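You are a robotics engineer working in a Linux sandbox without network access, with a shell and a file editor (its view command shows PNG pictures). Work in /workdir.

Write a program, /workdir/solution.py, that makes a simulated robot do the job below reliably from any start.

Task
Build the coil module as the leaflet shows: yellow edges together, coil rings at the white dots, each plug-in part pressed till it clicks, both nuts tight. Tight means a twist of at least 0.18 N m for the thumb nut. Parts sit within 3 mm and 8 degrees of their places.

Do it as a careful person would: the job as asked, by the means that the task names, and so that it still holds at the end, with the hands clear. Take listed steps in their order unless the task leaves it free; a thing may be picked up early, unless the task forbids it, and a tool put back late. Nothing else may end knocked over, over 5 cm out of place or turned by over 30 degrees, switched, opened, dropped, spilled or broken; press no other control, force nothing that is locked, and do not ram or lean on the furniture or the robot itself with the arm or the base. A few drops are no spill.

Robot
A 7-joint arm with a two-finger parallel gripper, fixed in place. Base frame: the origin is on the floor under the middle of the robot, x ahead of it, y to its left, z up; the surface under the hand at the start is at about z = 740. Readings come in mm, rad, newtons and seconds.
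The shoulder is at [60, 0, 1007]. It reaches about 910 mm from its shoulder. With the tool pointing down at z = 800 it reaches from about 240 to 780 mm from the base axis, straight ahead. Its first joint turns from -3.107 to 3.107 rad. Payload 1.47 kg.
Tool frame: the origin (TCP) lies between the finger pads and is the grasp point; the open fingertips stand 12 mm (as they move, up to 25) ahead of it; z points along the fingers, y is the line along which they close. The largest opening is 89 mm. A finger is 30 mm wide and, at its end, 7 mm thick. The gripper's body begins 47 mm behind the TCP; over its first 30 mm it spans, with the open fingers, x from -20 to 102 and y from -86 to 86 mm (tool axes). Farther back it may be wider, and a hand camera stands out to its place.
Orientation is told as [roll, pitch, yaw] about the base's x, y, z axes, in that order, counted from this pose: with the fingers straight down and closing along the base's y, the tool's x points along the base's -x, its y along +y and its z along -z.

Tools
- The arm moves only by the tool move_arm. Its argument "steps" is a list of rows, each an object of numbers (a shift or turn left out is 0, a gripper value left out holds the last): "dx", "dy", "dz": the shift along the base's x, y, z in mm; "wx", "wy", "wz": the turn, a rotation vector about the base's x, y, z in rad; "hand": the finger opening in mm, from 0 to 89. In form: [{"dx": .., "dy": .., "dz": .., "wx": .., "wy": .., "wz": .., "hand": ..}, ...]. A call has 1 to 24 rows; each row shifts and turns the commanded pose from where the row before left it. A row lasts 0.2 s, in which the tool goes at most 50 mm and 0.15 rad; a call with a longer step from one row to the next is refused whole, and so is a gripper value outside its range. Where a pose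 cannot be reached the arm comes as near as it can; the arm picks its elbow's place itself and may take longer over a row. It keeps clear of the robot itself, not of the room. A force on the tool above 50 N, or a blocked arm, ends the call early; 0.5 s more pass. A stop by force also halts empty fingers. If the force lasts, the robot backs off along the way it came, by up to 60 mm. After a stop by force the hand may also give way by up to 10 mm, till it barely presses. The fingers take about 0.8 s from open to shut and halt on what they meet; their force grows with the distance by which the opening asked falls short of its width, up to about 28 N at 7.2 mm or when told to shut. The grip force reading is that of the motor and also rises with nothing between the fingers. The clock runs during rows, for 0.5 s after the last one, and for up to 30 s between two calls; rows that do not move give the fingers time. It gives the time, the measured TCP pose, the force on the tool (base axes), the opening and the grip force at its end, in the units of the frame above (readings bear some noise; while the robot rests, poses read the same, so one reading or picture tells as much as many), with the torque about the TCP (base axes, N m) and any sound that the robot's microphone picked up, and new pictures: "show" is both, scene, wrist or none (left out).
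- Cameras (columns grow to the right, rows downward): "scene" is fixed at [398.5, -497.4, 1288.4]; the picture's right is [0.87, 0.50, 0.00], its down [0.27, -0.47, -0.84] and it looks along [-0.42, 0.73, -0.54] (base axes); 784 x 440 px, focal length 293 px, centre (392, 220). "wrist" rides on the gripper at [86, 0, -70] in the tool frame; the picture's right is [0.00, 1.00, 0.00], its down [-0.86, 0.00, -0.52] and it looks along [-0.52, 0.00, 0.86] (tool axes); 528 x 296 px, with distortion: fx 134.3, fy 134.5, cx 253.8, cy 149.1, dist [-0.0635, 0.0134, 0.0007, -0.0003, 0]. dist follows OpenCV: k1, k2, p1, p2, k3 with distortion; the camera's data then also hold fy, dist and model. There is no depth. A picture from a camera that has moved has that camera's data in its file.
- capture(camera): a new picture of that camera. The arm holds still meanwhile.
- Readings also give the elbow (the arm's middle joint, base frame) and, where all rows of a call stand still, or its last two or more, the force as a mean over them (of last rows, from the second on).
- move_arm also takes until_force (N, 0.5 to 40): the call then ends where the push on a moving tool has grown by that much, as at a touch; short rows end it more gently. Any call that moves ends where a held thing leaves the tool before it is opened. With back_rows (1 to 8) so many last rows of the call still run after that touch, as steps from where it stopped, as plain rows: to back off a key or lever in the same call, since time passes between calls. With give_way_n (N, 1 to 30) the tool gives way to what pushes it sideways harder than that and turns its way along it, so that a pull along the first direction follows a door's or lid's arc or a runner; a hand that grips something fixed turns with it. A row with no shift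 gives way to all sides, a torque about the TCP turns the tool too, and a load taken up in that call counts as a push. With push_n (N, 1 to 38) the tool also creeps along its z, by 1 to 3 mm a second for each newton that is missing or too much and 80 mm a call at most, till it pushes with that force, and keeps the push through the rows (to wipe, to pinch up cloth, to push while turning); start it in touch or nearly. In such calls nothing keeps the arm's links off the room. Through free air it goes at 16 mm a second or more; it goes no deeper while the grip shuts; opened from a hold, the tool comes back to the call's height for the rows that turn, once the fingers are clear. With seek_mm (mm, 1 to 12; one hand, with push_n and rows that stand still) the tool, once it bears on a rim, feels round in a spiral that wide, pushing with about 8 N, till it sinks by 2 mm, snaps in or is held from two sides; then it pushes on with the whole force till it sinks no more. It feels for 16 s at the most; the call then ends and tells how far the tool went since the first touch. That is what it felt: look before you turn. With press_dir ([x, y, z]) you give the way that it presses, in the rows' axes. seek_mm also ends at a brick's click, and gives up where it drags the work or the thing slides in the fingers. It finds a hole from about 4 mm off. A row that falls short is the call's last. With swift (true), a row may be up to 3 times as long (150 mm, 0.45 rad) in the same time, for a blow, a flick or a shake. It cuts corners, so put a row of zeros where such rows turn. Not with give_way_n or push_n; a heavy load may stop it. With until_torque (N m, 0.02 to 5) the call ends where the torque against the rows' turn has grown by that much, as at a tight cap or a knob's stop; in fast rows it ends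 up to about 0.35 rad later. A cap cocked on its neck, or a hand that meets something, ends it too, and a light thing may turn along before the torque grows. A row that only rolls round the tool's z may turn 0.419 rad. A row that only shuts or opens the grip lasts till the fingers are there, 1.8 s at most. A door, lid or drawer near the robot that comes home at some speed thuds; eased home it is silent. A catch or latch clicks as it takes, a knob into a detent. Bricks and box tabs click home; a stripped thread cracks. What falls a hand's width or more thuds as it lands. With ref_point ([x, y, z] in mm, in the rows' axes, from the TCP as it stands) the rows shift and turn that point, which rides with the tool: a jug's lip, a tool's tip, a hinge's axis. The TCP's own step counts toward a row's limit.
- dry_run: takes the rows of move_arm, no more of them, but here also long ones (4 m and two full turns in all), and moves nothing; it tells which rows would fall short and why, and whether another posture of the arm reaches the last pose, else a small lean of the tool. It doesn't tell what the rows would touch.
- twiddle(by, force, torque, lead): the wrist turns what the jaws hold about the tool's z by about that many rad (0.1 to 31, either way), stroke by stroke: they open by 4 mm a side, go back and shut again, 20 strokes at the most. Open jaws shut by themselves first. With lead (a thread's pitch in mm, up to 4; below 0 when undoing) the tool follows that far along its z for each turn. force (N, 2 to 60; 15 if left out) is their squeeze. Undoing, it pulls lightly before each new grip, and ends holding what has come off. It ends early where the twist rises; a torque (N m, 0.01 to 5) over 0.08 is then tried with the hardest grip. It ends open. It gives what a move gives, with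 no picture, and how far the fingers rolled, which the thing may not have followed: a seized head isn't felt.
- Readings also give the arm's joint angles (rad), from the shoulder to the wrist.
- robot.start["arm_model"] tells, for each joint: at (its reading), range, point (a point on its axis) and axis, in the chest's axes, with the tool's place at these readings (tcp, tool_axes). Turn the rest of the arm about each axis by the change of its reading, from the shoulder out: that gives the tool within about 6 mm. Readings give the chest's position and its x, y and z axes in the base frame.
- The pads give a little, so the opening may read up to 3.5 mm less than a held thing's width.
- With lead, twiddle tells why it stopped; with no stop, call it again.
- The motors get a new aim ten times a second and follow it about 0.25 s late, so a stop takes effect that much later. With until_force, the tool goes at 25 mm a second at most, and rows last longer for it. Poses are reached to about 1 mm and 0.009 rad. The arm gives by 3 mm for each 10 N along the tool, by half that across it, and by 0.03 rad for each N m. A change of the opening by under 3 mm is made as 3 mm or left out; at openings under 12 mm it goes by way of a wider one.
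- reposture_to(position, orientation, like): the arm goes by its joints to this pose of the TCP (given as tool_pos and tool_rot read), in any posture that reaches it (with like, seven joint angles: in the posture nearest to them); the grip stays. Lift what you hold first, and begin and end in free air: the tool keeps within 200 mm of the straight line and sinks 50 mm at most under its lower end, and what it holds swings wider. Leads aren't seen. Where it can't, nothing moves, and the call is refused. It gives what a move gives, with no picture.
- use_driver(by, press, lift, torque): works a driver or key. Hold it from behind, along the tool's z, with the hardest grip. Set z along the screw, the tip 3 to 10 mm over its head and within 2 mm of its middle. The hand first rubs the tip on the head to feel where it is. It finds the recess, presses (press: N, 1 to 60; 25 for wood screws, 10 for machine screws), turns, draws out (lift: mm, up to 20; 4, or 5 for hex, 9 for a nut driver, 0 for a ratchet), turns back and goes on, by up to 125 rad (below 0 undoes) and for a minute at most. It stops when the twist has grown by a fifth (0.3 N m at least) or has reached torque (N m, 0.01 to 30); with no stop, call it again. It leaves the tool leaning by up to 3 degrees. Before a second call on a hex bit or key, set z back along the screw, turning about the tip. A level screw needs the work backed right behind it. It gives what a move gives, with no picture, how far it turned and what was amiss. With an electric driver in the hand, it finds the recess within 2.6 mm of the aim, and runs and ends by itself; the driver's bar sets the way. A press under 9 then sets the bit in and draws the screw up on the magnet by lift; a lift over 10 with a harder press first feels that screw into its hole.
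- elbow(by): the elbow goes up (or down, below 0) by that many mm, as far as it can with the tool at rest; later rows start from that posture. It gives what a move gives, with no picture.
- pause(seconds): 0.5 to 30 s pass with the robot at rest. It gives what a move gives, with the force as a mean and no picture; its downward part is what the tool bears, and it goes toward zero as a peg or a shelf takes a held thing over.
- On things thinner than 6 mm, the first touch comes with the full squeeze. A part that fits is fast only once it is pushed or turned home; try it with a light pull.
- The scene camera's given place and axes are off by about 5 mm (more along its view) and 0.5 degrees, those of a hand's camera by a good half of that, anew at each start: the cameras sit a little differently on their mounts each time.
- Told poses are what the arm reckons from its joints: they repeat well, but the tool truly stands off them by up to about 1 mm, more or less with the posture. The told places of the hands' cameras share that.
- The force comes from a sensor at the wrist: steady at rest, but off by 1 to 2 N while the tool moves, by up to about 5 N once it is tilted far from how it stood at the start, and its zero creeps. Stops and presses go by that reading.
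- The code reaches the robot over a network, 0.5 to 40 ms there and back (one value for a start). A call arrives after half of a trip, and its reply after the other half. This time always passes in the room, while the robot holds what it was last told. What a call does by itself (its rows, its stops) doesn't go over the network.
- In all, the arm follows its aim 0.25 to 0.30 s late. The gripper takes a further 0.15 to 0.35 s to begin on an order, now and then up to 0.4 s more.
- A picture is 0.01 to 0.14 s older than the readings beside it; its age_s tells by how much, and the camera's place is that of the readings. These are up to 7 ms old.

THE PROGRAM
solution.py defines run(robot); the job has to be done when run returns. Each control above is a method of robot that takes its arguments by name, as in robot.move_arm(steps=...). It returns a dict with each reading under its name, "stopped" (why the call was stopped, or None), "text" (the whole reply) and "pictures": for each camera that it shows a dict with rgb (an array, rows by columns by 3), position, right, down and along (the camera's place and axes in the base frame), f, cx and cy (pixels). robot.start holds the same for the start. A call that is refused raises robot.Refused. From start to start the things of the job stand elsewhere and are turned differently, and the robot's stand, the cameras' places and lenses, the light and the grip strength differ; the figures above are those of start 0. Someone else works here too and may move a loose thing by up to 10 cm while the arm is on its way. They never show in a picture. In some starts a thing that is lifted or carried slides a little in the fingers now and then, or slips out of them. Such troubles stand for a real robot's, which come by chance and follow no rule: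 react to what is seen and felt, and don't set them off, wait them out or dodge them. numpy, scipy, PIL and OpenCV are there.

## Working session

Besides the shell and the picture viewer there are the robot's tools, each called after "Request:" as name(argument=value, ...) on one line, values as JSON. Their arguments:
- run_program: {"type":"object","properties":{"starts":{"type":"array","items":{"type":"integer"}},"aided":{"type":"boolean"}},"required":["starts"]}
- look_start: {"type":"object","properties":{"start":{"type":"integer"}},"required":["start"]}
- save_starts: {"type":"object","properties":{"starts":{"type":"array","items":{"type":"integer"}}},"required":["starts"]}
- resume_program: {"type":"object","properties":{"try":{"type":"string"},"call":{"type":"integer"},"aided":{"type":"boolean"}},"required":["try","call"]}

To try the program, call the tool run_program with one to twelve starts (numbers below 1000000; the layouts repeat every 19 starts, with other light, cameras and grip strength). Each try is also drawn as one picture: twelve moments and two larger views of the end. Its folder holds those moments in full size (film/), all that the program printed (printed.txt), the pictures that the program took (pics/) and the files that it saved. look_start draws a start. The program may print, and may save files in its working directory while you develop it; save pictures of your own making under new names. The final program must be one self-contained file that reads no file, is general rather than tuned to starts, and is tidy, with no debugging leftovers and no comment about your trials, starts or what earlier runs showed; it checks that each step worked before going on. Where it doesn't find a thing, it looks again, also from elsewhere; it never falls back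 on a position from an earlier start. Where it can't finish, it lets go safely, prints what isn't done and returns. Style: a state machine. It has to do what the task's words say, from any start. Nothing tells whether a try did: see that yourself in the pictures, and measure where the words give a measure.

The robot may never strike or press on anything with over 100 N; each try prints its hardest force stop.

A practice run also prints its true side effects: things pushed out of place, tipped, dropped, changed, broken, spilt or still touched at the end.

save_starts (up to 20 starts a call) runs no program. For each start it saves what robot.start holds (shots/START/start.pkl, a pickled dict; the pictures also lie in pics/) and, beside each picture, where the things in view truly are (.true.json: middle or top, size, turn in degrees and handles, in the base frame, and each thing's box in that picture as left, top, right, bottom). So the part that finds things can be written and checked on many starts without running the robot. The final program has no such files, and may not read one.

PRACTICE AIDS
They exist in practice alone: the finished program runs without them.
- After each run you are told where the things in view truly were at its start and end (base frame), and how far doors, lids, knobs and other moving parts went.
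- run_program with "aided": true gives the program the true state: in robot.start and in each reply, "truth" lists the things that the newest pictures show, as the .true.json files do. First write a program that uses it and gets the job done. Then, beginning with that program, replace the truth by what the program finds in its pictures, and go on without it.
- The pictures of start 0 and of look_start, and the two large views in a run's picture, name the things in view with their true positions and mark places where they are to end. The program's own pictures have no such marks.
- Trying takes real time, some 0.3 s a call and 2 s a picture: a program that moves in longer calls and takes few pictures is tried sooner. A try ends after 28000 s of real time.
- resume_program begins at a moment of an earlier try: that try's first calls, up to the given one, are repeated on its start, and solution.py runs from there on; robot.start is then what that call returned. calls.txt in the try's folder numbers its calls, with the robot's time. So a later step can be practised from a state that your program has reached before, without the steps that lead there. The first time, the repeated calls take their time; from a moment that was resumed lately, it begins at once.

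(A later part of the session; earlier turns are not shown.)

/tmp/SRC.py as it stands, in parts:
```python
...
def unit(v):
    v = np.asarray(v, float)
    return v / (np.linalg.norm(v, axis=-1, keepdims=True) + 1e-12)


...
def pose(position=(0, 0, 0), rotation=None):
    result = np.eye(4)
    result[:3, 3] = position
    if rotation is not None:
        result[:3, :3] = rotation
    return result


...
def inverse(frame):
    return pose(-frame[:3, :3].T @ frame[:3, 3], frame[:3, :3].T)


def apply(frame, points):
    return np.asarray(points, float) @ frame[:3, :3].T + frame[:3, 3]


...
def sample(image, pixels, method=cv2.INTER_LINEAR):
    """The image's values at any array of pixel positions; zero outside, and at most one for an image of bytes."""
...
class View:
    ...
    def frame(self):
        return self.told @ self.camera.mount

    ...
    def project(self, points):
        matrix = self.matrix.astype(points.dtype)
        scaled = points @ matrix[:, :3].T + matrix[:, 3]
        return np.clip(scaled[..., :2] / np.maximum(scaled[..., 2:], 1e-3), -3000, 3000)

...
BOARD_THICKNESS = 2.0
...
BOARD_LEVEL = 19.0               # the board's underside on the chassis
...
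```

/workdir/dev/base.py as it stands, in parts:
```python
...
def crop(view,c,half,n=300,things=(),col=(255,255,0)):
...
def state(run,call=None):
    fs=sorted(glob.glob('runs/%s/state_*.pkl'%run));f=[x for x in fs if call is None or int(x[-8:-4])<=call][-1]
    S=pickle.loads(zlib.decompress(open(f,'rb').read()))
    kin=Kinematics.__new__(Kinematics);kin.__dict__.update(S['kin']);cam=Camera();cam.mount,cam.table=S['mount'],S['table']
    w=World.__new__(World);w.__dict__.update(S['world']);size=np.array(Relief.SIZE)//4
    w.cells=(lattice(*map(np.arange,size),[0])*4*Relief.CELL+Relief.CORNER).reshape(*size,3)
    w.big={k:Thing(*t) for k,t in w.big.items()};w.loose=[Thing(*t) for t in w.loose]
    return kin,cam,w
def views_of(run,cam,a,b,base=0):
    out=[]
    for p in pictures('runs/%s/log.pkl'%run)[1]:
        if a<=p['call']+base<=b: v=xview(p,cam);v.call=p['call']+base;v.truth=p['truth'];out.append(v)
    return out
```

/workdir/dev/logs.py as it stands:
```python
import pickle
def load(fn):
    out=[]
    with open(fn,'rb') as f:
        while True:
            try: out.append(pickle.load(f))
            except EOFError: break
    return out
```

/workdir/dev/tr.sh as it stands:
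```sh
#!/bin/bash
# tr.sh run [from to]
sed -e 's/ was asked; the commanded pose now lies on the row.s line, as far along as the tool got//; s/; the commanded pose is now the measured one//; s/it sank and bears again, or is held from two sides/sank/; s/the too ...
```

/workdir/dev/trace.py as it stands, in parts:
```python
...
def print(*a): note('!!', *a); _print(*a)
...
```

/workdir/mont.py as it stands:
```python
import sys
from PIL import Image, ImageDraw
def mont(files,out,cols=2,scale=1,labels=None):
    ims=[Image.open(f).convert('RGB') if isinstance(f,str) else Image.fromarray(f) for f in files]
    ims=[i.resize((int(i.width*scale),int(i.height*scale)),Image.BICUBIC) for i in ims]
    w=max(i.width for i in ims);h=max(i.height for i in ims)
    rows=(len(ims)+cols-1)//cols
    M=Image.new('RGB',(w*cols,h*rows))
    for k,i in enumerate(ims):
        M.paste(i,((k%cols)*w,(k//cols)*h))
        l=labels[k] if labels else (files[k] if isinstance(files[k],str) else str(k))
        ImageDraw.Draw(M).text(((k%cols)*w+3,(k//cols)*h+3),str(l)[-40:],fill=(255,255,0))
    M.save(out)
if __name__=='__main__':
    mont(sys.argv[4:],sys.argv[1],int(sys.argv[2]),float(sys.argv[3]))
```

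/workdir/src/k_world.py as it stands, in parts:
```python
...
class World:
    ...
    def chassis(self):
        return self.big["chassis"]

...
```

```bash
cd /workdir; cat src/l_job.py
```

```text
# ---------------------------------------------------------------- the job, as a state machine

MOST_SETBACKS, MOST_TOURS, MOST_SNAGS = 40, 3, 4
THREAD_PITCH, NUT_TORQUE = 1.0, 0.27
# first station along the bench, number of stations, distance from the front edge, side to look from
SURVEY_ROWS = ((-480, 7, 110, -1.3), (450, 6, 330, 0.0), (-420, 6, 440, 1.0), (450, 7, 70, 1.3))


def leaflet_steps():
    """The leaflet's steps in their order: a kind, and the frames on the chassis that its parts go to."""
    seat = BOARD_LEVEL + BOARD_THICKNESS
    steps = [("board", [pose(BOARD_LEVEL * Z)])]
    steps += [(kind, [pose((*at, seat)) for at in places]) for kind, places in SOCKETS.items()]
    steps += [("sleeve", [pose((x, 0, seat)) for x in (-STUD_X, STUD_X)]), ("cover", [pose((seat + 76) * Z)])]
    return steps + [("nut", [pose((x, 0, seat + 82)) for x in (-STUD_X, STUD_X)])]


def is_over(frame, place):
    return np.linalg.norm((frame - place)[:2, 3]) < 5 and frame[2, 2] > 0.97


def in_hand(move, hold, tool, view, others):
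    """How the hand truly holds the thing, from a picture: it may have slid or swung between the pads."""
    kind, shape = move.thing.kind, move.thing.shape
    pinched = tool @ pose(Z * (fingertip(move.pinch.width) - 10))
    relative = inverse(pinched) @ tool @ inverse(hold)
    down = -retreat(tool) @ tool[:3, :3]
    basis = np.array([[*down, 0, 0, 0], [*np.cross(Y, down), 0, 0, 0], [0, 0, 0, *Y]])
    spread = np.array([6.0, 0.8, 0.04])

    def frame_for(slip):
        return pinched @ nudged(np.eye(4), slip @ basis) @ relative

    slips = lattice(np.arange(-2, 16.0), [0], np.arange(-0.4, 0.41, 0.04) * min(1, 60 / shape.radius))
    scores = view.agreement(shape, np.array([frame_for(slip) for slip in slips]), 0.8)[0]
    slip = slips[np.argmax(scores - np.abs(slips) @ (0.006, 0, 0.3))]
    outer = (basis.reshape(-1, 3) @ tool[:3, :3].T).reshape(-1, 6)
    for reach in (2, 1.5, 1.2, 1.2):
        thing = Thing(kind, frame_for(slip))
        edges = Edges(thing, view, reach, in_the_way(thing, view, others))
        rows, prior = edges.rows(pinched[:3, 3]) @ outer.T, np.diag(1.5 / spread ** 2)
        slip = slip + np.linalg.solve(rows.T @ (rows * edges.weights[:, None]) + prior,
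                                      rows.T @ (edges.weights * edges.misses) - prior @ slip)
    return inverse(frame_for(slip)) @ tool


def seating(kind, frame, views):
    """How far above its seat a part is seen to stand, and how well it is seen there."""
    rises = np.arange(-3, 30, 0.5)
    scores = rate(SHAPES[kind], np.array([shifted(frame, Z * rise) for rise in rises]), views, 0.8)
    best = np.argmax(scores - 0.04 * (rises > 3))
    return rises[best], scores[best]


class Job:
    """Each state is a method that returns the next state."""

    def __init__(self, robot):
        self.arm = Arm(robot)
        views = [View(picture, Camera()) for picture in robot.start["pictures"].values()]
        self.world = World(self.arm.kinematics.shoulder, views)
        self.begin()

    def begin(self):
        self.offsets = itertools.cycle((0, 60, -50))
        self.steps = leaflet_steps()
        self.part = None                # the thing being worked on
        self.move = None                # what is planned for it
        self.hold = None                # the tool's pose in the thing's frame while it is held
        self.attempts = 0               # at fitting it with this hold
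        self.module_doubted = self.chassis_slid = False
        self.tours = 0                  # of the bench since the last part was fitted
        self.setbacks = 0

    def run(self, state):
        while state:
            try:
                state = state()
            except Trouble as trouble:
                print(f"{state.__name__}: {trouble}")
                self.setbacks += 1
                state = self.recover if self.setbacks < MOST_SETBACKS and state != self.give_up else self.give_up

    def due(self):
        """The kind whose turn it is, and its free places on the chassis."""
        for kind, places in self.steps:
            free = [place for place in places if not any(np.allclose(place, frame) for _, frame in self.world.fitted)]
            if free:
                return kind, free
        return None, []

    def look_at(self, point, sides, height, slant=0.25):
        """Pictures of a point from several sides."""
        relief, views = self.world.relief(), []
        for side in sides:
            tool = self.arm.viewpoint(point, side, height, slant, relief)
            if tool is not None:
                self.arm.travel(tool, relief, hand=WIDE_OPEN)
                views.append(self.arm.look())
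        return views

    def look_round(self, point, close=False):
        """Pictures of a point from all round, beginning on the side that the hand is nearest to."""
        way = np.sign(wrap(heading(self.arm.tool[:3, 0]) - heading(point - self.arm.kinematics.shoulder))) or 1
        if close:
            views = self.look_at(point, way * np.array((2.1, 0.7, -0.7, -2.1)), 150, 0.55)
        else:
            views = self.look_at(point, way * np.array((1.6, 0, -1.6)), 220)
        if len(views) < 2:
            raise Trouble("a place cannot be looked at")
        return views

    # ---- finding

    def survey(self):
        """Goes over the whole bench, each time by other stations."""
        if self.tours >= MOST_TOURS:
            return self.give_up
        bench, views, offset = self.world.bench, [], next(self.offsets)
        self.tours += 1
        for first, count, depth, side in SURVEY_ROWS:
            for station in np.linspace(first, -first, count):
                views += self.look_at(apply(bench, (station + offset, depth + offset, 0)), [side], 215)
        self.world.take_stock(views)
        self.world.snags.clear()
        return self.find_module

    def find_module(self):
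        """Looks at the chassis from near, and follows it if it has been moved."""
        world = self.world
        views = self.look_round(world.chassis.frame[:3, 3])
        if world.locate_module(views, wide=True) < MODULE_SCORE:
            return self.survey
        self.module_doubted = False
        if not world.fitted and not self.chassis_slid and (move := world.chassis_move(self.arm.kinematics)):
            self.part, self.move = world.chassis, move
            return self.slide_chassis
        return self.choose

    def slide_chassis(self):
        """Slides the chassis a little nearer, so that the hand gets at all of it."""
        arm, move = self.arm, self.move
        self.chassis_slid = True
        self.close_on(move.thing)
        arm.follow([move.target @ self.hold], step=4.0)
        self.world.chassis.frame = self.let_go().frame
        return self.find_module

    def choose(self):
        """Picks the part that is to be fitted next."""
        kind, _ = self.due()
        if kind is None:
            return self.finish
        if self.module_doubted:
            return self.find_module
        candidates = [thing for thing in self.world.candidates(kind) if len(self.world.snags_at(thing)) < MOST_SNAGS]
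        if not candidates:
            return self.survey
        self.part = candidates[0]
        return self.inspect

    def inspect(self):
        """Looks at the part and its neighbours closely, and follows it if it has been moved."""
        world, old = self.world, self.part
        if old.kind in COUNTS:
            views = self.look_round(old.centre, close=True)
            world.find_loose(views, pose((*old.centre[:2], TABLE_Z), world.bench[:3, :3]), 135, 135, doubted=old)
        else:
            world.find_askew(old, self.look_round(old.centre))
        distances = {np.linalg.norm(thing.centre - old.centre): thing for thing in world.candidates(old.kind)}
        if min(distances, default=np.inf) > 30:
            print(f"the {old.kind} is not where it was")
            world.snags.append((old.centre, None))
            return self.choose
        self.part = distances[min(distances)]
        if self.part.score < CLOSE_SCORE.get(old.kind, 0):
            print(f"what looked like a {old.kind} is something else")
            world.forget(self.part)
            return self.choose
        return self.plan

    def plan(self):
        """Finds a way to fit the part or to place it better; failing that twice, to clear a neighbour away."""
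        world, kinematics, part = self.world, self.arm.kinematics, self.part
        goals = [world.chassis.frame @ place for place in self.due()[1]]
        goals = [goal for goal in goals if is_over(part.frame, goal)] or goals
        self.move = world.plan(kinematics, part, goals)
        if self.move is None:
            world.snags.append((part.centre, None))
            clearing = len(world.snags_at(part)) > 1 and world.clearing(kinematics, part, goals)
            if not clearing:
                print(f"there is no way to take the {part.kind} as it lies")
                return self.choose
            self.part, self.move = clearing
        return self.pick

    # ---- taking

    def pick(self):
        """Grips the part and lifts it."""
        thing = self.move.thing
        self.close_on(thing)
        self.world.forget(self.part)
        self.attempts = 0
        if thing.kind == "nut" and is_over(thing.frame, self.move.target):
            self.move.target = shifted(self.arm.tool @ inverse(self.hold), -Z * self.height_left())
            return self.screw
        if not self.arm.shift(retreat(self.arm.tool) * 14, step=5.0):
            raise Trouble(f"the {thing.kind} did not come up")
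        return self.carry

    def close_on(self, thing):
        """Hovers over the thing, checks that it is still there, and grips it."""
        arm, world, move = self.arm, self.world, self.move
        grasp = thing.frame @ move.hold
        back = retreat(grasp) * self.clearance(thing, grasp, move.opening)
        arm.travel(shifted(grasp, back), world.relief(), hand=move.opening)
        view = arm.look()
        seen = improve(thing.kind, thing.frame, [view], FLAT, 1.0, 200)
        if seen.score < 0.6 * LEAST_SCORE[thing.kind] or np.linalg.norm(seen.centre - thing.centre) > 5:
            raise Trouble(f"the {thing.kind} is not as it was seen")
        fit([thing], [view], [FLAT], world.things(self.part), (2, 1.5, 1.2))
        grasp = thing.frame @ move.hold
        arm.settle(shifted(grasp, back * 0.8), 0.8)
        arm.touch(grasp, 6, 4.0)
        hold = move.hold @ pose(apply(inverse(grasp), arm.tool[:3, 3]) * (1, 0, 1))
        planned, reached = move.pinch.under_pads(np.array([move.hold[:3, 3], hold[:3, 3]]))[0]
        if reached < 0.55 * planned:
            raise Trouble(f"the fingers met something over the {thing.kind}")
        arm.grip(0)
        if not -3.5 < arm.gap - move.pinch.width < 2.0 or arm.gap < 0.5:
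            raise Trouble(f"the {thing.kind} is not between the pads as it should be")
        self.take_hold(hold)

    @staticmethod
    def clearance(thing, tool, opening):
        """How far the hand must rise for the fingertips to be well over the thing."""
        return apply(thing.frame, thing.shape.extremes)[:, 2].max() - apply(tool, Z * fingertip(opening))[2] + 19

    def take_hold(self, hold):
        shape = self.move.thing.shape
        self.hold = hold
        self.arm.load = apply(inverse(hold), np.r_[shape.extremes, shape.skin[0][::6]])

    def let_go(self):
        """Opens the fingers and draws them clear of the thing; returns where it is left."""
        arm, move = self.arm, self.move
        thing = Thing(move.thing.kind, arm.tool @ inverse(self.hold), 1.0)
        arm.grip(move.release)
        self.hold, arm.load = None, arm.load[:0]
        arm.shift(retreat(arm.tool) * self.clearance(thing, arm.tool, move.release), step=12.0)
        return thing

    def carry(self):
        """Brings the thing over its target and lines it up by sight, first from high up, then from near."""
        arm, move, kind = self.arm, self.move, self.move.thing.kind
        relief, entry = self.world.relief(), Z * (self.entry_height() + 6)
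        arm.travel(arm.over(shifted(move.target @ self.hold, entry + 15 * Z), relief, 15), relief)
        view = arm.look()
        self.take_hold(in_hand(move, self.hold, arm.tool, view, self.world.things()))
        aimed = move.slotted or move.final and kind != "board"
        if aimed:
            self.aim(view)
        goal = shifted(move.target @ self.hold, entry)
        if not arm.follow([shifted(goal, Z * max(0, arm.tool[2, 3] - goal[2, 3] - 10)), shifted(goal, 12 * Z), goal], step=25.0):
            raise Trouble(f"the {kind} met something on its way down")
        if aimed:
            self.aim(arm.look())
        arm.settle(shifted(move.target @ self.hold, entry), 0.4 if move.final or move.slotted else 1.0)
        if not move.final:
            return self.set_down
        return self.plug if kind in SOCKETS else self.screw if kind == "nut" else self.thread

    def aim(self, view):
        """Corrects the target by where the picture shows the module, or the tray."""
        world, move, kind = self.world, self.move, self.move.thing.kind
        held = self.arm.tool @ inverse(self.hold)
        view.cover([apply(held, piece) for piece in move.thing.shape.pieces[kind == "cover":]])
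        base = world.big["tray"] if move.slotted else world.chassis
        place = inverse(base.frame) @ move.target
        if move.slotted:
            fit([base], [view], [FLAT], world.things(base), (2, 1.5, 1.2))
        elif world.locate_module([view]) < MODULE_SCORE:
            self.module_doubted = True
            raise Trouble("the module is not where it was")
        move.target = base.frame @ place

    def entry_height(self):
        return self.world.entry_height(self.move.thing.kind, self.move.target) if self.move.final else SOCKET_HEIGHT

    def height_left(self):
        """How far the held thing is over its target."""
        return (self.arm.tool @ inverse(self.hold))[2, 3] - self.move.target[2, 3]

    # ---- putting

    def set_down(self):
        """Leaves the thing where it can be taken anew; feels for the fuse's slot."""
        arm, move = self.arm, self.move
        for aside in (0, 1.5, -1.5, 3, -3) if move.slotted else [0]:
            goal = move.target @ pose(aside * Y) @ self.hold
            if aside:
                arm.shift(3 * Z)
                arm.settle(shifted(goal, Z * self.height_left()))
            arm.touch(shifted(goal, -10 * Z), 3)
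            if self.height_left() < 4:
                break
        if move.slotted and self.height_left() > 4:
            arm.shift(15 * Z)
            raise Trouble("the fuse does not go into its slot on the tray")
        self.let_go()
        self.part = Thing(move.thing.kind, move.target, 1.0)
        self.world.remember(self.part)
        if self.module_doubted or self.part.kind != self.due()[0]:
            return self.choose
        return self.plan if move.thing.kind in SOCKETS and move.target[2, 2] > 0.999 else self.inspect

    def plug(self):
        """Feels the part into its socket and presses till it clicks."""
        arm = self.arm
        arm.heard = ""
        arm.touch(self.move.target @ self.hold, 3)
        presses = ((10, None), (20, None), (26, 3)) if self.move.thing.kind == "fuse" else ((24, 4), (32, None))
        for force, seek in presses:
            if "snap" not in arm.heard and (force < 30 or self.height_left() < SOCKET_HEIGHT - 2):
                arm.press(force, seek)
        if "snap" not in arm.heard:
            return self.try_again
        self.let_go()
        return self.count_in

    def thread(self):
        """Lowers the board, a sleeve or the cover over the studs, feeling round wherever it catches."""
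        arm, seeks = self.arm, 0
        for _ in range(8):
            before = self.height_left()
            arm.touch(shifted(self.move.target @ self.hold, -6 * Z), 5, 4.0)
            if self.move.thing.kind == "cover" and self.height_left() < 8:
                arm.wiggle(5, 1.8)
            if self.height_left() < 3.5:
                self.let_go()
                return self.verify
            if self.height_left() > before - 2:
                seeks += 1
                if seeks > 3:
                    break
                arm.press(8, seek=4 if self.height_left() > 8 else 2)
        return self.try_again

    def screw(self):
        """Starts the nut on its stud and turns it till it is tight."""
        arm = self.arm
        arm.touch(self.move.target @ self.hold, 3)
        arm.press(6, seek=3 if self.height_left() > self.entry_height() - 2 else None)
        if self.height_left() > self.entry_height() - 1:
            return self.try_again
        for _ in range(7):
            if self.height_left() < -1:
                arm.shift(Z * (1 - self.height_left()))
            arm.call("twiddle", by=25, lead=THREAD_PITCH, torque=NUT_TORQUE)
            if "torque asked" in (arm.reading["stopped"] or ""):
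                self.let_go()
                return self.verify
        self.part = self.let_go()
        self.world.remember(self.part)
        raise Trouble("the nut did not get tight")

    def try_again(self):
        """Lifts the thing off and lines it up once more."""
        self.attempts += 1
        self.arm.shift(Z * (self.entry_height() + 10 - self.height_left()), step=8.0)
        if self.attempts >= (1 if self.move.thing.kind == "board" else 3):
            self.module_doubted = True
            raise Trouble(f"the {self.move.thing.kind} does not go in")
        return self.carry

    def verify(self):
        """Checks by sight that the part sits in its place; in doubt, from all round."""
        world, kind, place = self.world, self.move.thing.kind, self.place_aimed_at()
        rise, score = seating(kind, self.move.target, [self.arm.look()])
        if score < 0.8 * LEAST_SCORE[kind] or rise > 3:
            views = self.look_round(apply(self.move.target, SHAPES[kind].middle))
            world.locate_module(views)
            rise, score = seating(kind, world.chassis.frame @ place, views)
        if score < 0.5 * LEAST_SCORE[kind] or rise > 4:
            self.part = Thing(kind, shifted(world.chassis.frame @ place, Z * rise), 1.0)
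            world.remember(self.part)
            self.module_doubted = True
            raise Trouble(f"the {kind} is not seen in its place")
        return self.count_in

    def place_aimed_at(self):
        return min(self.due()[1], key=lambda place: gap_between(self.world.chassis.frame @ place, self.move.target)[0])

    def count_in(self):
        self.world.add_fitted(self.move.thing.kind, self.place_aimed_at())
        self.tours = 0
        return self.look_under if self.move.thing.kind == "board" else self.choose

    def look_under(self):
        """Looks at what the board has hidden."""
        world, place = self.world, self.move.thing.centre
        views = self.look_round(place)
        world.find_big("board rest", views, place)
        world.find_loose(views, pose((*place[:2], TABLE_Z), world.bench[:3, :3]), 170, 170)
        return self.choose

    # ---- ending

    def recover(self):
        """Puts back what the hand holds, or gets the empty hand clear; then looks at the part again."""
        arm, move = self.arm, self.move
        if self.hold is not None and arm.gap > max(0.5, move.pinch.width - 4):
            self.world.snags.append((move.thing.centre, move.thing.frame @ move.hold))
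            move.target, move.release, move.final, move.slotted = move.thing.frame, move.opening, False, False
            return self.carry
        if self.hold is not None:
            self.part = Thing(move.thing.kind, arm.tool @ inverse(self.hold))
            self.part.frame = grounded(self.part.shape, self.part.frame[None], 10)[0]
            self.world.remember(self.part)
        self.hold, arm.load = None, arm.load[:0]
        if move is None:
            return self.survey
        self.world.snags.append((self.part.centre, move.thing.frame @ move.hold))
        arm.grip(max(arm.gap, move.opening))
        arm.shift(retreat(arm.tool) * 30, step=10.0)
        return self.inspect if self.part.kind == self.due()[0] else self.choose

    def give_up(self):
        kind, places = self.due()
        print(f"Not done: {len(places)} x {kind}, and the steps after it.")
        if self.hold is not None:
            self.arm.touch(shifted(self.arm.tool, Z * (TABLE_Z - self.arm.tool[2, 3])), 3)
            self.let_go()

    def finish(self):
        self.arm.shift(Z * 40)
        print("The coil module is built.")


def run(robot):
    job = Job(robot)
    job.run(job.survey)
```

View /workdir/runs/023_start7/film.png

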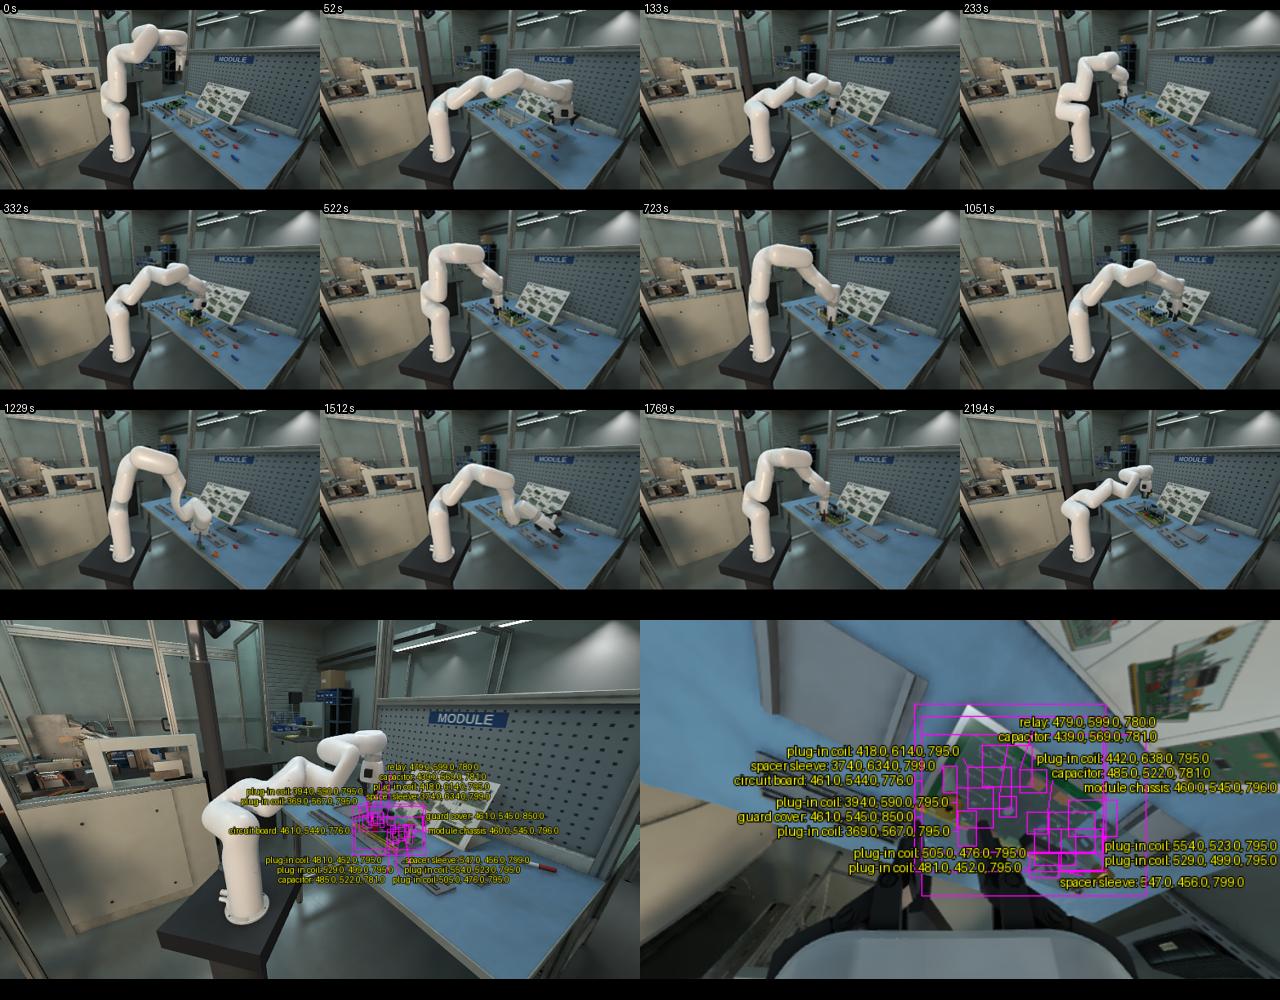

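```bash
cd /workdir; cat src/j_grasps.py; cat dev/base.py
```

```text
# ---------------------------------------------------------------- ways to hold things

# closing axis, middle and size of the piece that is pinched, and a cost for preferring one pinch to another
PINCHES = {
    "board": [(X, (0, 0, 21), (20, 38, 26), 0), (Y, (0, 0, 21), (20, 38, 26), 0.5)],
    "cover": [(Y, (0, 0, 15), (60, 16, 22), 0), (X, (0, 0, 15), (60, 16, 22), 0.8)],
    "coil": [(X, (RING_X, 0, 52.5), (6.7, 16, 26), 0.8), (Y, (-9.5, 0, 26), (20, 2, 29), 0),
             (X, (0, 0, 5.7), (45.8, 7.8, 11.4), 3), (Y, (0, 0, 5.7), (45.8, 7.8, 11.4), 2),
             (Z, (RING_X - 1, 0, 33.5), (8, 5, 67), 3)],
    "capacitor": [(X, (0, 0, 24), (18, 4, 30), 0), (Z, (0, 0, 19.5), (9, 9, 39), 1.5)],
    "relay": [(Y, (0, 0, 21), (29, 13, 26), 0), (X, (0, 0, 21), (29, 13, 26), 0.3),
              (Z, (0, 0, 17), (22.4, 7.2, 34), 1.5)],
    "terminal": [(Y, (0, 0, 17.5), (31, 14, 17), 0), (X, (0, 0, 17.5), (31, 14, 17), 0.3),
                 (Z, (0, 0, 13), (26.4, 8.2, 26), 1.5)],
    "fuse": [(Y, (0, 0, 18.5), (29, 9, 21), 0), (X, (0, 0, 18.5), (29, 6.9, 21), 0),
             (Z, (0, 0, 14.5), (24, 4, 29), 2)],
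    "sleeve": [(X, (0, 0, 61), (14.6, 4, 30), 0), (X, (0, 0, 38), (14.6, 4, 30), 1),
               (Z, (0, 0, 38), (11, 11, 76), 2)],
    "nut": [(X, (0, 0, 9.3), (26, 5, 11.3), 0), (Z, (0, 0, 7.5), (13, 13, 15), 1.5)],
    "chassis": [(Y, (0, y, 15), (30, 4.8, 6), abs(y) / 100) for y in (0, -66)],
}
LEAST_SHARE = 0.18               # of the pinched face that must lie under the pads
# the turns about its z axis (degrees) that leave a thing as good as it was
LIKENESSES = {**dict.fromkeys(("chassis", "board", "coil", "terminal"), [0]),
              **dict.fromkeys(("cover", "relay", "fuse"), [0, 180]), **dict.fromkeys(ROUND, range(0, 360, 20))}
# room beside each fingertip: toward the thing, toward its neighbours; and what the lack of it costs
SNUGNESS = ((6.0, 3.0, 0.0), (4.0, 1.5, 0.5), (2.5, 0.0, 1.6))


def likenesses(kind, frame):
    return [frame @ flat_pose(0, 0, 0, math.radians(angle)) for angle in LIKENESSES[kind]]


def retreat(tool):
    """The way up that keeps a thing between the fingers."""
    return unit(Z - tool[:3, 1] * tool[2, 1])


def lean_of(axes):
    return math.acos(np.clip(-axes[2, 2], -1, 1))


class Pinch:
    """One attitude of the hand to a thing, with the tool poses (in the thing's frame) that hold it well."""

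    def __init__(self, kind, closing, middle, size, cost, axes):
        self.kind, self.axes, self.width = kind, axes, float(closing @ size)
        self.middle, self.size, self.cost = np.array(middle, float), np.array(size), cost

    def opening(self, room):
        return max(12, round(self.width + 2 * room))

    def under_pads(self, tcps):
        """For each place of the TCP (thing's frame): the share of the pinched face that the pads cover, and how far off their middle."""
        across = np.abs(self.axes[:, 1]) < 0.5
        face = (lattice(*[np.linspace(-0.45, 0.45, 9 if used else 1) for used in across]) * across * self.size) @ self.axes
        tips = (tcps - self.middle) @ self.axes + Z * fingertip(self.width)
        under = (np.abs(face[:, 0] - tips[:, :1]) < 14.5) & (np.abs(face[:, 2] - tips[:, 2:] + 17) < 16.5)
        return under.mean(1), np.abs(under @ face[:, 0]) / (under.sum(1) + 1e-9)

    def holds(self):
        """Tool poses, their costs, and for each snugness which of them the thing's own shape allows."""
        offsets = lattice(np.arange(-16, 17, 2.0), [0], np.arange(-10, 18, 1.5)) - Z * fingertip(self.width)
        shares, centred = self.under_pads(self.middle + offsets @ self.axes.T)
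        costs = self.cost + 2.5 * (1 - shares) + 0.03 * centred + 0.01 * np.abs(offsets[:, 0])
        good = shares > LEAST_SHARE
        offsets = offsets[good]
        shape = SHAPES[self.kind]
        points = (np.r_[shape.skin[0], shape.corners] - self.middle) @ self.axes
        points = points[(np.abs(points[:, 1]) > self.width / 2 + 0.5) | (points[:, 2] < -30)]
        fits = []
        for room, _, _ in SNUGNESS:
            fits.append(np.ones(len(offsets), bool))
            for low, high in zip(*hand_boxes(self.opening(room), self.width)):
                near = points[((points > low + offsets.min(0) - 1) & (points < high + offsets.max(0) + 1)).all(1)]
                inside = np.abs(near - offsets[:, None] - (low + high) / 2) < (high - low) / 2 + (1.5, 0, 0.8)
                fits[-1] &= ~inside.all(2).any(1)
        return poses(self.middle + offsets @ self.axes.T, self.axes), costs[good], fits

    def costs_at(self, frame, relief, wanted):
        """For each wanted hold, the cost of the fingers' room with the thing at the frame, and their opening."""
        tools, _, fits = self.holds
        tools = frame @ tools
        costs, openings = np.full(len(tools), np.inf), np.zeros(len(tools))
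        back = retreat(tools[0])
        for (room, margin, cost), fit in zip(SNUGNESS, fits):
            free = np.nonzero(wanted & fit & np.isinf(costs))[0]
            for stride, rise in ((13, 0), (1, 0), (1, 12), (1, 25))[:2 if back[2] > 0.995 else 4]:
                for points, *spare in hand_margins(self.opening(room), self.width, margin) if len(free) else ():
                    free = free[relief.shortfall(tools[free] + pose(back * rise) - np.eye(4), points[::stride], *spare) < 0]
            costs[free], openings[free] = cost, self.opening(room)
        return costs, openings


@functools.cache
def pinches(kind):
    result = []
    for closing, *rest in PINCHES[kind]:
        first = np.roll(closing, 1)
        for angle, side in itertools.product(np.radians(np.arange(0, 360, 7.5)), (1, -1)):
            fingers = turn(closing * angle) @ first
            result.append(Pinch(kind, closing, *rest, np.c_[np.cross(side * closing, fingers), side * closing, fingers]))
    return result


class Move:
    """Taking a thing in a certain way and leaving it at a target."""

    def __init__(self, thing, pinch, hold, opening, target, release, cost, final):
        self.thing, self.pinch, self.hold, self.opening = thing, pinch, hold, opening
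        self.target, self.release, self.cost, self.final = target, release, cost, final
        self.slotted = thing.kind == "fuse" and not final and target[2, 2] > 0.999


class Planner:
    """Finds the next move that brings a thing nearer to being fitted."""

    def __init__(self, kinematics, relief, thing, most_lean=1.05, failed=()):
        self.kinematics, self.relief, self.thing, self.most_lean = kinematics, relief, thing, most_lean
        self.failed = failed            # tool poses at which taking it did not work
        self._picks = {}

    def posture_cost(self, tool, rise=70):
        """Infinite where the arm can't be at the pose and that far over it."""
        joints = self.kinematics.solve(tool)
        if joints is None or self.relief.arm_shortfall(self.kinematics.links(joints)) > 0:
            return np.inf
        above = self.kinematics.solve(shifted(tool, rise * Z), near=joints)
        if above is None or np.abs(above - joints).max() > 0.9:
            return np.inf
        return max(map(self.kinematics.awkwardness, (joints, above)))

    def frames(self):
        """The thing's frame; for a round thing, its likenesses that offer different pinches."""
        kind, frame = self.thing.kind, self.thing.frame
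        if kind not in ROUND:
            return [frame]
        if abs(frame[2, 2]) > 0.8:
            return likenesses(kind, frame)[:9]
        level = unit(np.cross(frame[:3, 2], Z))
        frame = pose(frame[:3, 3], np.c_[level, np.cross(frame[:3, 2], level), frame[:3, 2]])
        return [frame @ flat_pose(0, 0, 0, spin) for spin in (0, 0.25, -0.25)]

    def approaches(self):
        """The frames and pinches with the hand more or less on top, the upright ones first."""
        pairs = [(frame, pinch) for frame in self.frames() for pinch in pinches(self.thing.kind)
                 if lean_of(frame[:3, :3] @ pinch.axes) < self.most_lean and abs(frame[2, :3] @ pinch.axes[:, 1]) < 0.72]
        return sorted(pairs, key=lambda pair: lean_of(pair[0][:3, :3] @ pair[1].axes) + pair[1].cost)

    def pick(self, frame, pinch):
        """The cost of each hold of the pinch where the thing is now, and the opening to come with."""
        key = frame.tobytes(), pinch
        if key not in self._picks:
            tools, costs, _ = pinch.holds
            tool = frame @ tools[costs.argmin()]
            posture = self.posture_cost(tool) + sum(2 * max(0, 1 - gap_between(tool, other)[1] / 0.6) for other in self.failed)
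            room, openings = pinch.costs_at(frame, self.relief, np.full(len(tools), np.isfinite(posture)))
            self._picks[key] = costs + room + posture + abs(frame[2, :3] @ pinch.axes[:, 1]), openings
        return self._picks[key]

    def best_move(self, targets, most_lean, lean_cost, final=False, rise=70):
        """The cheapest move to one of the targets, each a frame and a cost, coming down on it from `rise` higher."""
        best, bound = None, np.inf
        for frame, pinch in self.approaches():
            options = [(extra + lean_cost * lean, target) for target, extra in targets
                       if (lean := lean_of(target[:3, :3] @ pinch.axes)) < most_lean]
            if not options or min(cost for cost, _ in options) + pinch.cost >= bound:
                continue
            costs, openings = self.pick(frame, pinch)
            tools = pinch.holds[0]
            for extra, target in sorted(options, key=lambda option: option[0]):
                if costs.min() + extra >= bound:
                    break
                extra += self.posture_cost(target @ tools[costs.argmin()], rise)
                wanted = np.isfinite(costs) & (costs + extra < bound)
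                if not wanted.any():
                    continue
                room, releases = pinch.costs_at(target, self.relief, wanted)
                total = costs + extra + (0.4 if final else 2) * room
                k = total.argmin()
                if total[k] < bound and np.isfinite(self.posture_cost(frame @ tools[k]) + self.posture_cost(target @ tools[k], rise)):
                    bound = total[k] - 0.05
                    best = Move(Thing(self.thing.kind, frame), pinch, tools[k], openings[k], target, releases[k], total[k], final)
        return best
import sys,os,json,glob,pickle,time
os.chdir('/workdir');sys.path[:0]=['/workdir','/workdir/dev']
def source(upto='z'):
    return '\n\n'.join(open(f).read() for f in sorted(glob.glob('src/*.py')) if os.path.basename(f)[0]<=upto)
_src=source(os.environ.get('UPTO','z'));open('/tmp/SRC%d.py'%os.getpid(),'w').write(_src);os.replace('/tmp/SRC%d.py'%os.getpid(),'/tmp/SRC.py')
exec(compile(_src,'/tmp/SRC.py','exec'),globals())
from mosaic import survey as old_survey,pictures
def survey(n):
    fn=[f for f in glob.glob('runs/0*_start%d/log.pkl'%n) if f.split('/')[1][:3] in('015','016','021','022')]
    if fn and fn[0].split('/')[1][:3]>'020':
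        st,P=pictures(fn[0]);return st,P[:20 if P[19]['call']<48 else 19]
    return pictures(fn[0]) if fn else old_survey(n)
from mont import mont
from logs import load
TRUTH=json.load(open('dev/truth.json'))
def truth(n,name): return [t for t in TRUTH[str(n%19)] if t['name']==name]
np.set_printoptions(precision=2,suppress=True,linewidth=170)
COL={'coil':(255,0,255),'board':(255,0,0),'chassis':(255,0,0)}
def crop(view,c,half,n=300,things=(),col=(255,255,0)):
    c=np.array(c,float);d=unit(c-view.eye);ex=unit(view.frame[:3,0]-d*(d@view.frame[:3,0]));ey=np.cross(d,ex)
    g=(np.arange(n)+.5)/n*2*half-half
    im=sample(view.image,view.project(c+g[None,:,None]*ex+g[:,None,None]*ey),cv2.INTER_CUBIC)
    im=np.ascontiguousarray(np.clip(im,0,255).astype(np.uint8))
    for t in things:
        P=apply(t.frame,t.shape.outline(apply(inverse(t.frame),view.eye),half/n*(8 if n<500 else 12))[0])-view.eye
        P=P*(np.linalg.norm(c-view.eye)/(P@d))[:,None]
        for u,v in zip((P@ex+half)/2/half*n,(P@ey+half)/2/half*n):
            if 0<=u<n and 0<=v<n: im[int(v),int(u)]=COL.get(t.kind,col)
    return im
def overlay(view,things,k=2):
    im=np.clip(cv2.resize(view.image*(.5+.5/255*view.clear[...,None]),None,fx=k,fy=k,interpolation=cv2.INTER_CUBIC),0,255).astype(np.uint8)
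    for t in things:
        P=apply(t.frame,t.shape.outline(apply(inverse(t.frame),view.eye),2.5)[0])
        for u,v in (view.project(P)+.5)*k:
            if 0<=u<im.shape[1] and 0<=v<im.shape[0]: im[int(v),int(u)]=COL.get(t.kind,(255,255,0))
    return im
def top(view,frame,z,w,h,res,grid=10,at=(0,0)):
    xs=np.arange(-w/2,w/2,res)+res/2+at[0];ys=-(np.arange(-h/2,h/2,res)+res/2)+at[1]
    P=np.stack(np.broadcast_arrays(xs[None],ys[:,None],z),-1)
    im=np.ascontiguousarray(np.clip(sample(view.image,view.project(apply(frame,P)),cv2.INTER_CUBIC),0,255).astype(np.uint8))
    if grid:
        for x in range(-500,500,grid):
            for y in range(-500,500,grid):
                u,v=int((x-at[0]+w/2)/res),int((h/2-y+at[1])/res)
                if 0<=u<im.shape[1] and 0<=v<im.shape[0]: cv2.circle(im,(u,v),2 if x%50==0 and y%50==0 else 0,(255,0,0),-1)
    return im
def tool_of(r): return pose(r['tool_pos'],Rotation.from_euler('xyz',r['tool_rot']).as_matrix()@np.diag([-1.,1,-1]))
def xview(p,cam):
    v=View(p,cam,245);v.tool=tool_of(p['reading']);v.gap=p['reading']['finger_gap']
    v.cover([apply(v.tool,c) for c in box_corners(*hand_boxes(v.gap))[:12] if c[:,2].min()>-90])
    return v
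def show(f): return '%s yaw %.2f z-axis %s'%(f[:3,3],np.degrees(heading(f[:3,0])),np.round(f[:2,2]*57.3,1))
def cam11():
    c=Camera();c.mount=pickle.load(open('dev/mount11b.pkl','rb'));return c
def stock(n):
    B,hw,m,T=pickle.load(open('dev/stock%d.pkl'%n,'rb'));st,pics=survey(n);cam=Camera();cam.mount=m
    return st,B,hw,[Thing(*t) for t in T],[xview(p,cam) for p in pics]
import zlib
def state(run,call=None):
    fs=sorted(glob.glob('runs/%s/state_*.pkl'%run));f=[x for x in fs if call is None or int(x[-8:-4])<=call][-1]
    S=pickle.loads(zlib.decompress(open(f,'rb').read()))
    kin=Kinematics.__new__(Kinematics);kin.__dict__.update(S['kin']);cam=Camera();cam.mount,cam.table=S['mount'],S['table']
    w=World.__new__(World);w.__dict__.update(S['world']);size=np.array(Relief.SIZE)//4
    w.cells=(lattice(*map(np.arange,size),[0])*4*Relief.CELL+Relief.CORNER).reshape(*size,3)
    w.big={k:Thing(*t) for k,t in w.big.items()};w.loose=[Thing(*t) for t in w.loose]
    return kin,cam,w
def views_of(run,cam,a,b,base=0):
    out=[]
    for p in pictures('runs/%s/log.pkl'%run)[1]:
        if a<=p['call']+base<=b: v=xview(p,cam);v.call=p['call']+base;v.truth=p['truth'];out.append(v)
    return out
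```

```bash
cd /workdir; export OMP_NUM_THREADS=1; ls v | head -80; ls runs/023_start7/state*; W=140 dev/tr.sh 023_start7 | grep -v "module by\|seating" | grep -n "count_in\|terminal\|fuse\|sleeve" | head -40
```

```text
a.png
a0.png
a1.png
a2.png
a3.png
a4.png
a5.png
a6.png
a7.png
b.png
m.png
m0.png
m1.png
m2.png
m3.png
m4.png
s0.png
runs/023_start7/state_0078.pkl
runs/023_start7/state_0110.pkl
runs/023_start7/state_0139.pkl
runs/023_start7/state_0166.pkl
runs/023_start7/state_0197.pkl
runs/023_start7/state_0224.pkl
runs/023_start7/state_0275.pkl
runs/023_start7/state_0328.pkl
runs/023_start7/state_0411.pkl
runs/023_start7/state_0463.pkl
runs/023_start7/state_0516.pkl
runs/023_start7/state_0599.pkl
runs/023_start7/state_0655.pkl
runs/023_start7/state_0712.pkl
runs/023_start7/state_0757.pkl
runs/023_start7/state_0833.pkl
runs/023_start7/state_0862.pkl
runs/023_start7/state_0890.pkl
runs/023_start7/state_0915.pkl
runs/023_start7/state_0951.pkl
runs/023_start7/state_0985.pkl
2:    leaf 41 chas 69 boar 65 tray 58 hold 58 rack 55 cove 50 cove 42 nut 73 nut 66 rela 66 fuse 62 term 61 rela 61 slee 61 capa 60 slee 58 ca
217:    terminal 0.65 at [513.8 156.8 746.7] tilt 91 TO [-68.8 221.2  41.3]
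218:    stop terminal w31 o43/43 lean 16>75 c2.6 hold [ 0.  22.3 23.5]
225:    FIT terminal w14 o26/26 lean 0>0 c0.3 hold [-0.   0.  36.5]
234:    fuse 0.68 at [719.5 211.3 743.8] tilt 87 TO [ 12.5 147.7  28.2]
235:    stop fuse w29 o41/41 lean 57>30 c4.2 hold [ 0.  22.  32.6]
244:    FIT fuse w9 o21/21 lean 0>0 c0.6 hold [ 2.   0.  35.8]
254:    sleeve 0.67 at [444.9 378.  787.5] tilt 0 TO [0.1 0.  0.5]
255:    FIT sleeve w15 o27/23 lean 0>0 c0.2 hold [ 0.  -2.  72.5]
264:    sleeve 0.62 at [330.3 517.  787.5] tilt 0 TO [0.7 0.  0.5]
265:    FIT sleeve w15 o27/23 lean 7>8 c1.3 hold [ 0.   1.3 70.9]
```

```bash
cd /workdir; export OMP_NUM_THREADS=1; cat > dev/x.py <<'E'
from base import *
run='023_start7'
kin,cam,w=state(run,862)
V=views_of(run,cam,800,915)
F=w.chassis.frame
seat=BOARD_LEVEL+BOARD_THICKNESS
ims=[]
c=apply(F,(26,-49,seat+18))
L=[]
for v in V:
    d=c-v.eye
    px=v.project(c[None])[0]
    if 20<px[0]<508 and 10<px[1]<230 and np.linalg.norm(d)<330:
        L.append((v.call,np.linalg.norm(d),(F[:3,:3].T@unit(d))))
        im=crop(v,c,45,260);cv2.putText(im,'%d %.1f %.1f'%(v.call,*L[-1][2][:2]),(3,14),0,.5,(255,255,0));ims.append(im)
print(len(ims))
mont(ims[:20],'v/a.png',5)
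E
python dev/x.py
```

```text
21
```

View /workdir/v/a.png

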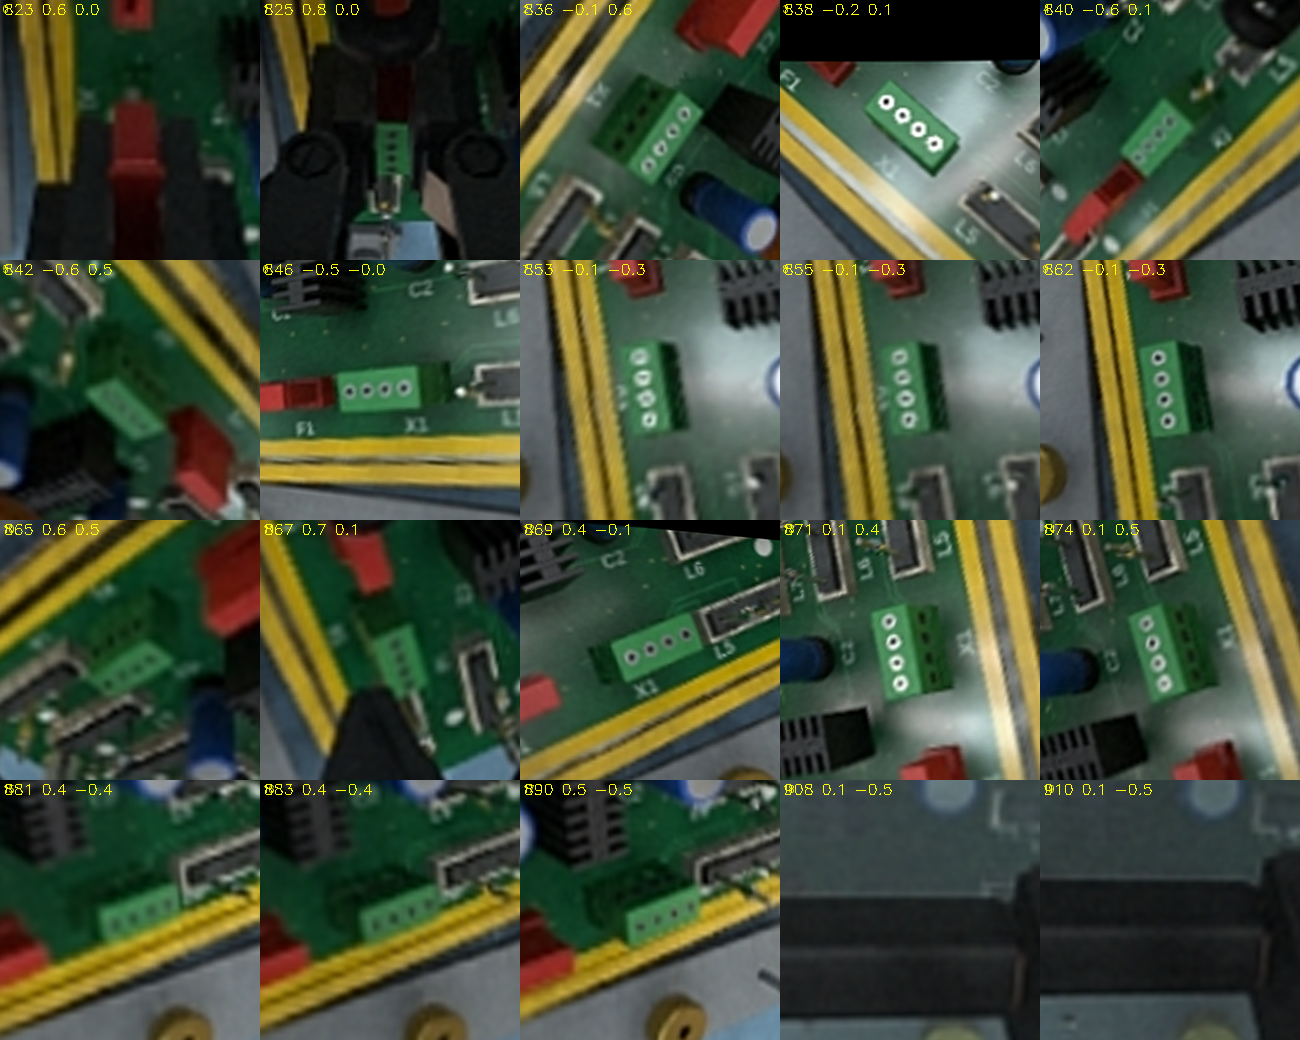

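```bash
cd /workdir; export OMP_NUM_THREADS=1; cat > dev/x.py <<'E'
from base import *
run='023_start7'
kin,cam,w=state(run,862)
V=views_of(run,cam,700,915)
F=w.chassis.frame
seat=BOARD_LEVEL+BOARD_THICKNESS
ims=[]
c=apply(F,(26,-49,seat+14))
for v in V:
    if v.call in (836,871,862,890):
        im=crop(v,c,26,330);im=(255*(im/255.)**.55).astype(np.uint8);cv2.putText(im,'%d'%(v.call),(3,14),0,.5,(255,255,0));ims.append(im)
mont(ims[:20],'v/a.png',4)
print(w.big.keys())
E
python dev/x.py; grep -n "terminal" -A6 src/f_models.py | head -60; ls dev | head -100
```

```text
dict_keys(['leaflet', 'chassis', 'tray', 'holder', 'rack', 'cover', 'cover rest', 'board rest'])
10:           "terminal": [(26, -49)], "fuse": [(-26, -49)]}
11-PLATE_TOP = 10.0                 # of the rack, the tray and the holder
12-FUSE_SLOT = (70, 24, PLATE_TOP)  # on the tray
13-RACK_POCKETS = [(x, y) for x in (-93, -31, 31, 93) for y in (-24, 24)]
14-# where parts are kept: the plate, and the frames on it
15-HOMES = {"coil": ("rack", [flat_pose(x, y, PLATE_TOP, yaw) for x, y in RACK_POCKETS for yaw in (0, math.pi)]),
16-         "sleeve": ("holder", [flat_pose(x, 0, PLATE_TOP) for x in (-90, 90)]),
--
34:            "relay": ((29.2, 13.4), (23.4, 8.0), "black"), "terminal": ((32.5, 15.6), (27.3, 10.4), "green"),
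35-            "fuse": ((33.0, 12.6), (27.4, 6.0), "red")}
36-    for kind, (outer, inner, paint) in rims.items():
37-        for at in SOCKETS[kind]:
38-            pieces += pocket(outer, inner, SOCKET_HEIGHT, top, at, paint)
39-    pieces += [(drum(8.4, FILM, top, (x + 19.5, y - 12.1), 12), "white") for x, y in COIL_PLACES]
40-    pieces += [(drum(17, FILM, top, (x, 0)), "yellow") for x in (-STUD_X, STUD_X)]
--
93:    "terminal": Shape((box((31, 14, 17), 9), "green"), (box((26.4, 8.2, 9)), "green"),
94-                      *[(box((4, FILM, 5), 13.3, (x, -7.03)), "dark") for x in (-10.6, -3.5, 3.5, 10.6)]),
95-    "fuse": Shape((box((29, 6.9, 17.4), 8), "red"), (box((29, 9, 3.6), 25.4), "red"),
96-                  *[(box((8.1, 1, 8), 0, (x, 0)), None) for x in (-8, 8)]),
97-    "sleeve": Shape((drum(14.7, 76), "white"), (drum(7.3, FILM, 76), "dark")),
98-    "nut": Shape((drum(25.6, 11.3, 3.7), "yellow"), (drum(13, 3.7), "yellow"), (drum(6.1, FILM, 15), None)),
99-}
back.py
bare0.pkl
bare1.pkl
bare10.pkl
bare11.pkl
bare12.pkl
bare13.pkl
bare16.pkl
bare18.pkl
bare2.pkl
bare3.pkl
bare4.pkl
bare5.pkl
bare6.pkl
bare7.pkl
bare8.pkl
bare9.pkl
base.py
benches.py
big.pkl
build.py
bundle.py
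cam.py
d1.py
dims.py
e.py
ed.py
exp1.py
exp2.py
exp3.py
exp_orbit.py
exparm.py
explib.py
fake.py
fit_big.py
fit_ch.py
fit_rest.py
fit_small.py
logs.py
mosaic.py
mount11.pkl
mount11b.pkl
record.py
st11.py
stock0.pkl
stock1.pkl
stock10.pkl
stock11.pkl
stock12.pkl
stock13.pkl
stock16.pkl
stock18.pkl
stock2.pkl
stock3.pkl
stock4.pkl
stock5.pkl
stock6.pkl
stock7.pkl
stock8.pkl
stock9.pkl
stuck_6_fuse.pkl
stuck_7_capacitor.pkl
stuck_7_nut.pkl
stuck_7_relay.pkl
subset.py
survey1.py
survey2.py
t_bench.py
t_coil.py
t_moves.py
t_paint.py
t_plan.py
t_plates.py
t_rest.py
t_stock.py
t_stuck.py
t_top.py
tr.sh
trace.py
truth.json
x.py
y.py
```

View /workdir/v/a.png

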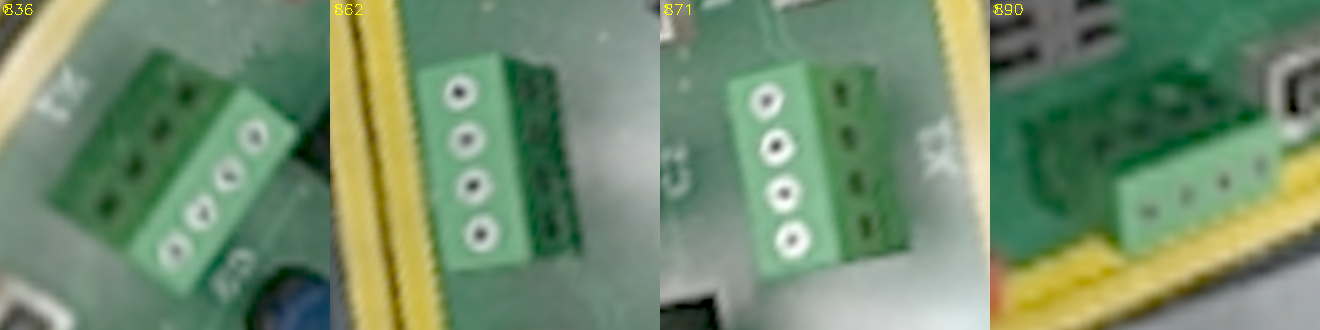

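```bash
cd /workdir; export OMP_NUM_THREADS=1; cat > dev/x.py <<'E'
from base import *
seat=BOARD_LEVEL+BOARD_THICKNESS
rows=[]
for run in ('023_start7','023_start1','023_start15','023_start16','022_start8'):
    fs=sorted(int(x[-8:-4]) for x in glob.glob('runs/%s/state_*.pkl'%run))
    kin,cam,w=state(run,fs[16])
    V=views_of(run,cam,fs[14],fs[17])
    F=w.chassis.frame@pose((26,-49,seat))
    ims=[]
    for s in (-1,1):
        L=[]
        for v in V:
            e=apply(inverse(F),v.eye)-(0,7*s,17)
            px=v.project(apply(F,np.array([[0,7*s,17.]])))[0]
            if 20<px[0]<508 and 10<px[1]<200 and v.clear[int(px[1]),int(px[0])]: L.append((s*e[1]/np.linalg.norm(e)**2,v))
        L.sort(key=lambda a:-a[0])
        for q,v in L[:3]:
            xs=np.linspace(-20,20,200);zs=np.linspace(30,4,130)
            P=np.stack(np.broadcast_arrays(xs[None],7.*s,zs[:,None]),-1)
            im=np.clip(sample(v.image,v.project(apply(F,P)),cv2.INTER_CUBIC),0,255)
            im=np.ascontiguousarray(np.clip(im/np.percentile(im[40:90,50:150],95)*200,0,255).astype(np.uint8));cv2.putText(im,'%d y%+d'%(v.call,s),(3,14),0,.5,(255,255,0));ims.append(im)
    rows+=ims
mont(rows,'v/a.png',6)
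E
python dev/x.py
```

```text
(no output)
```

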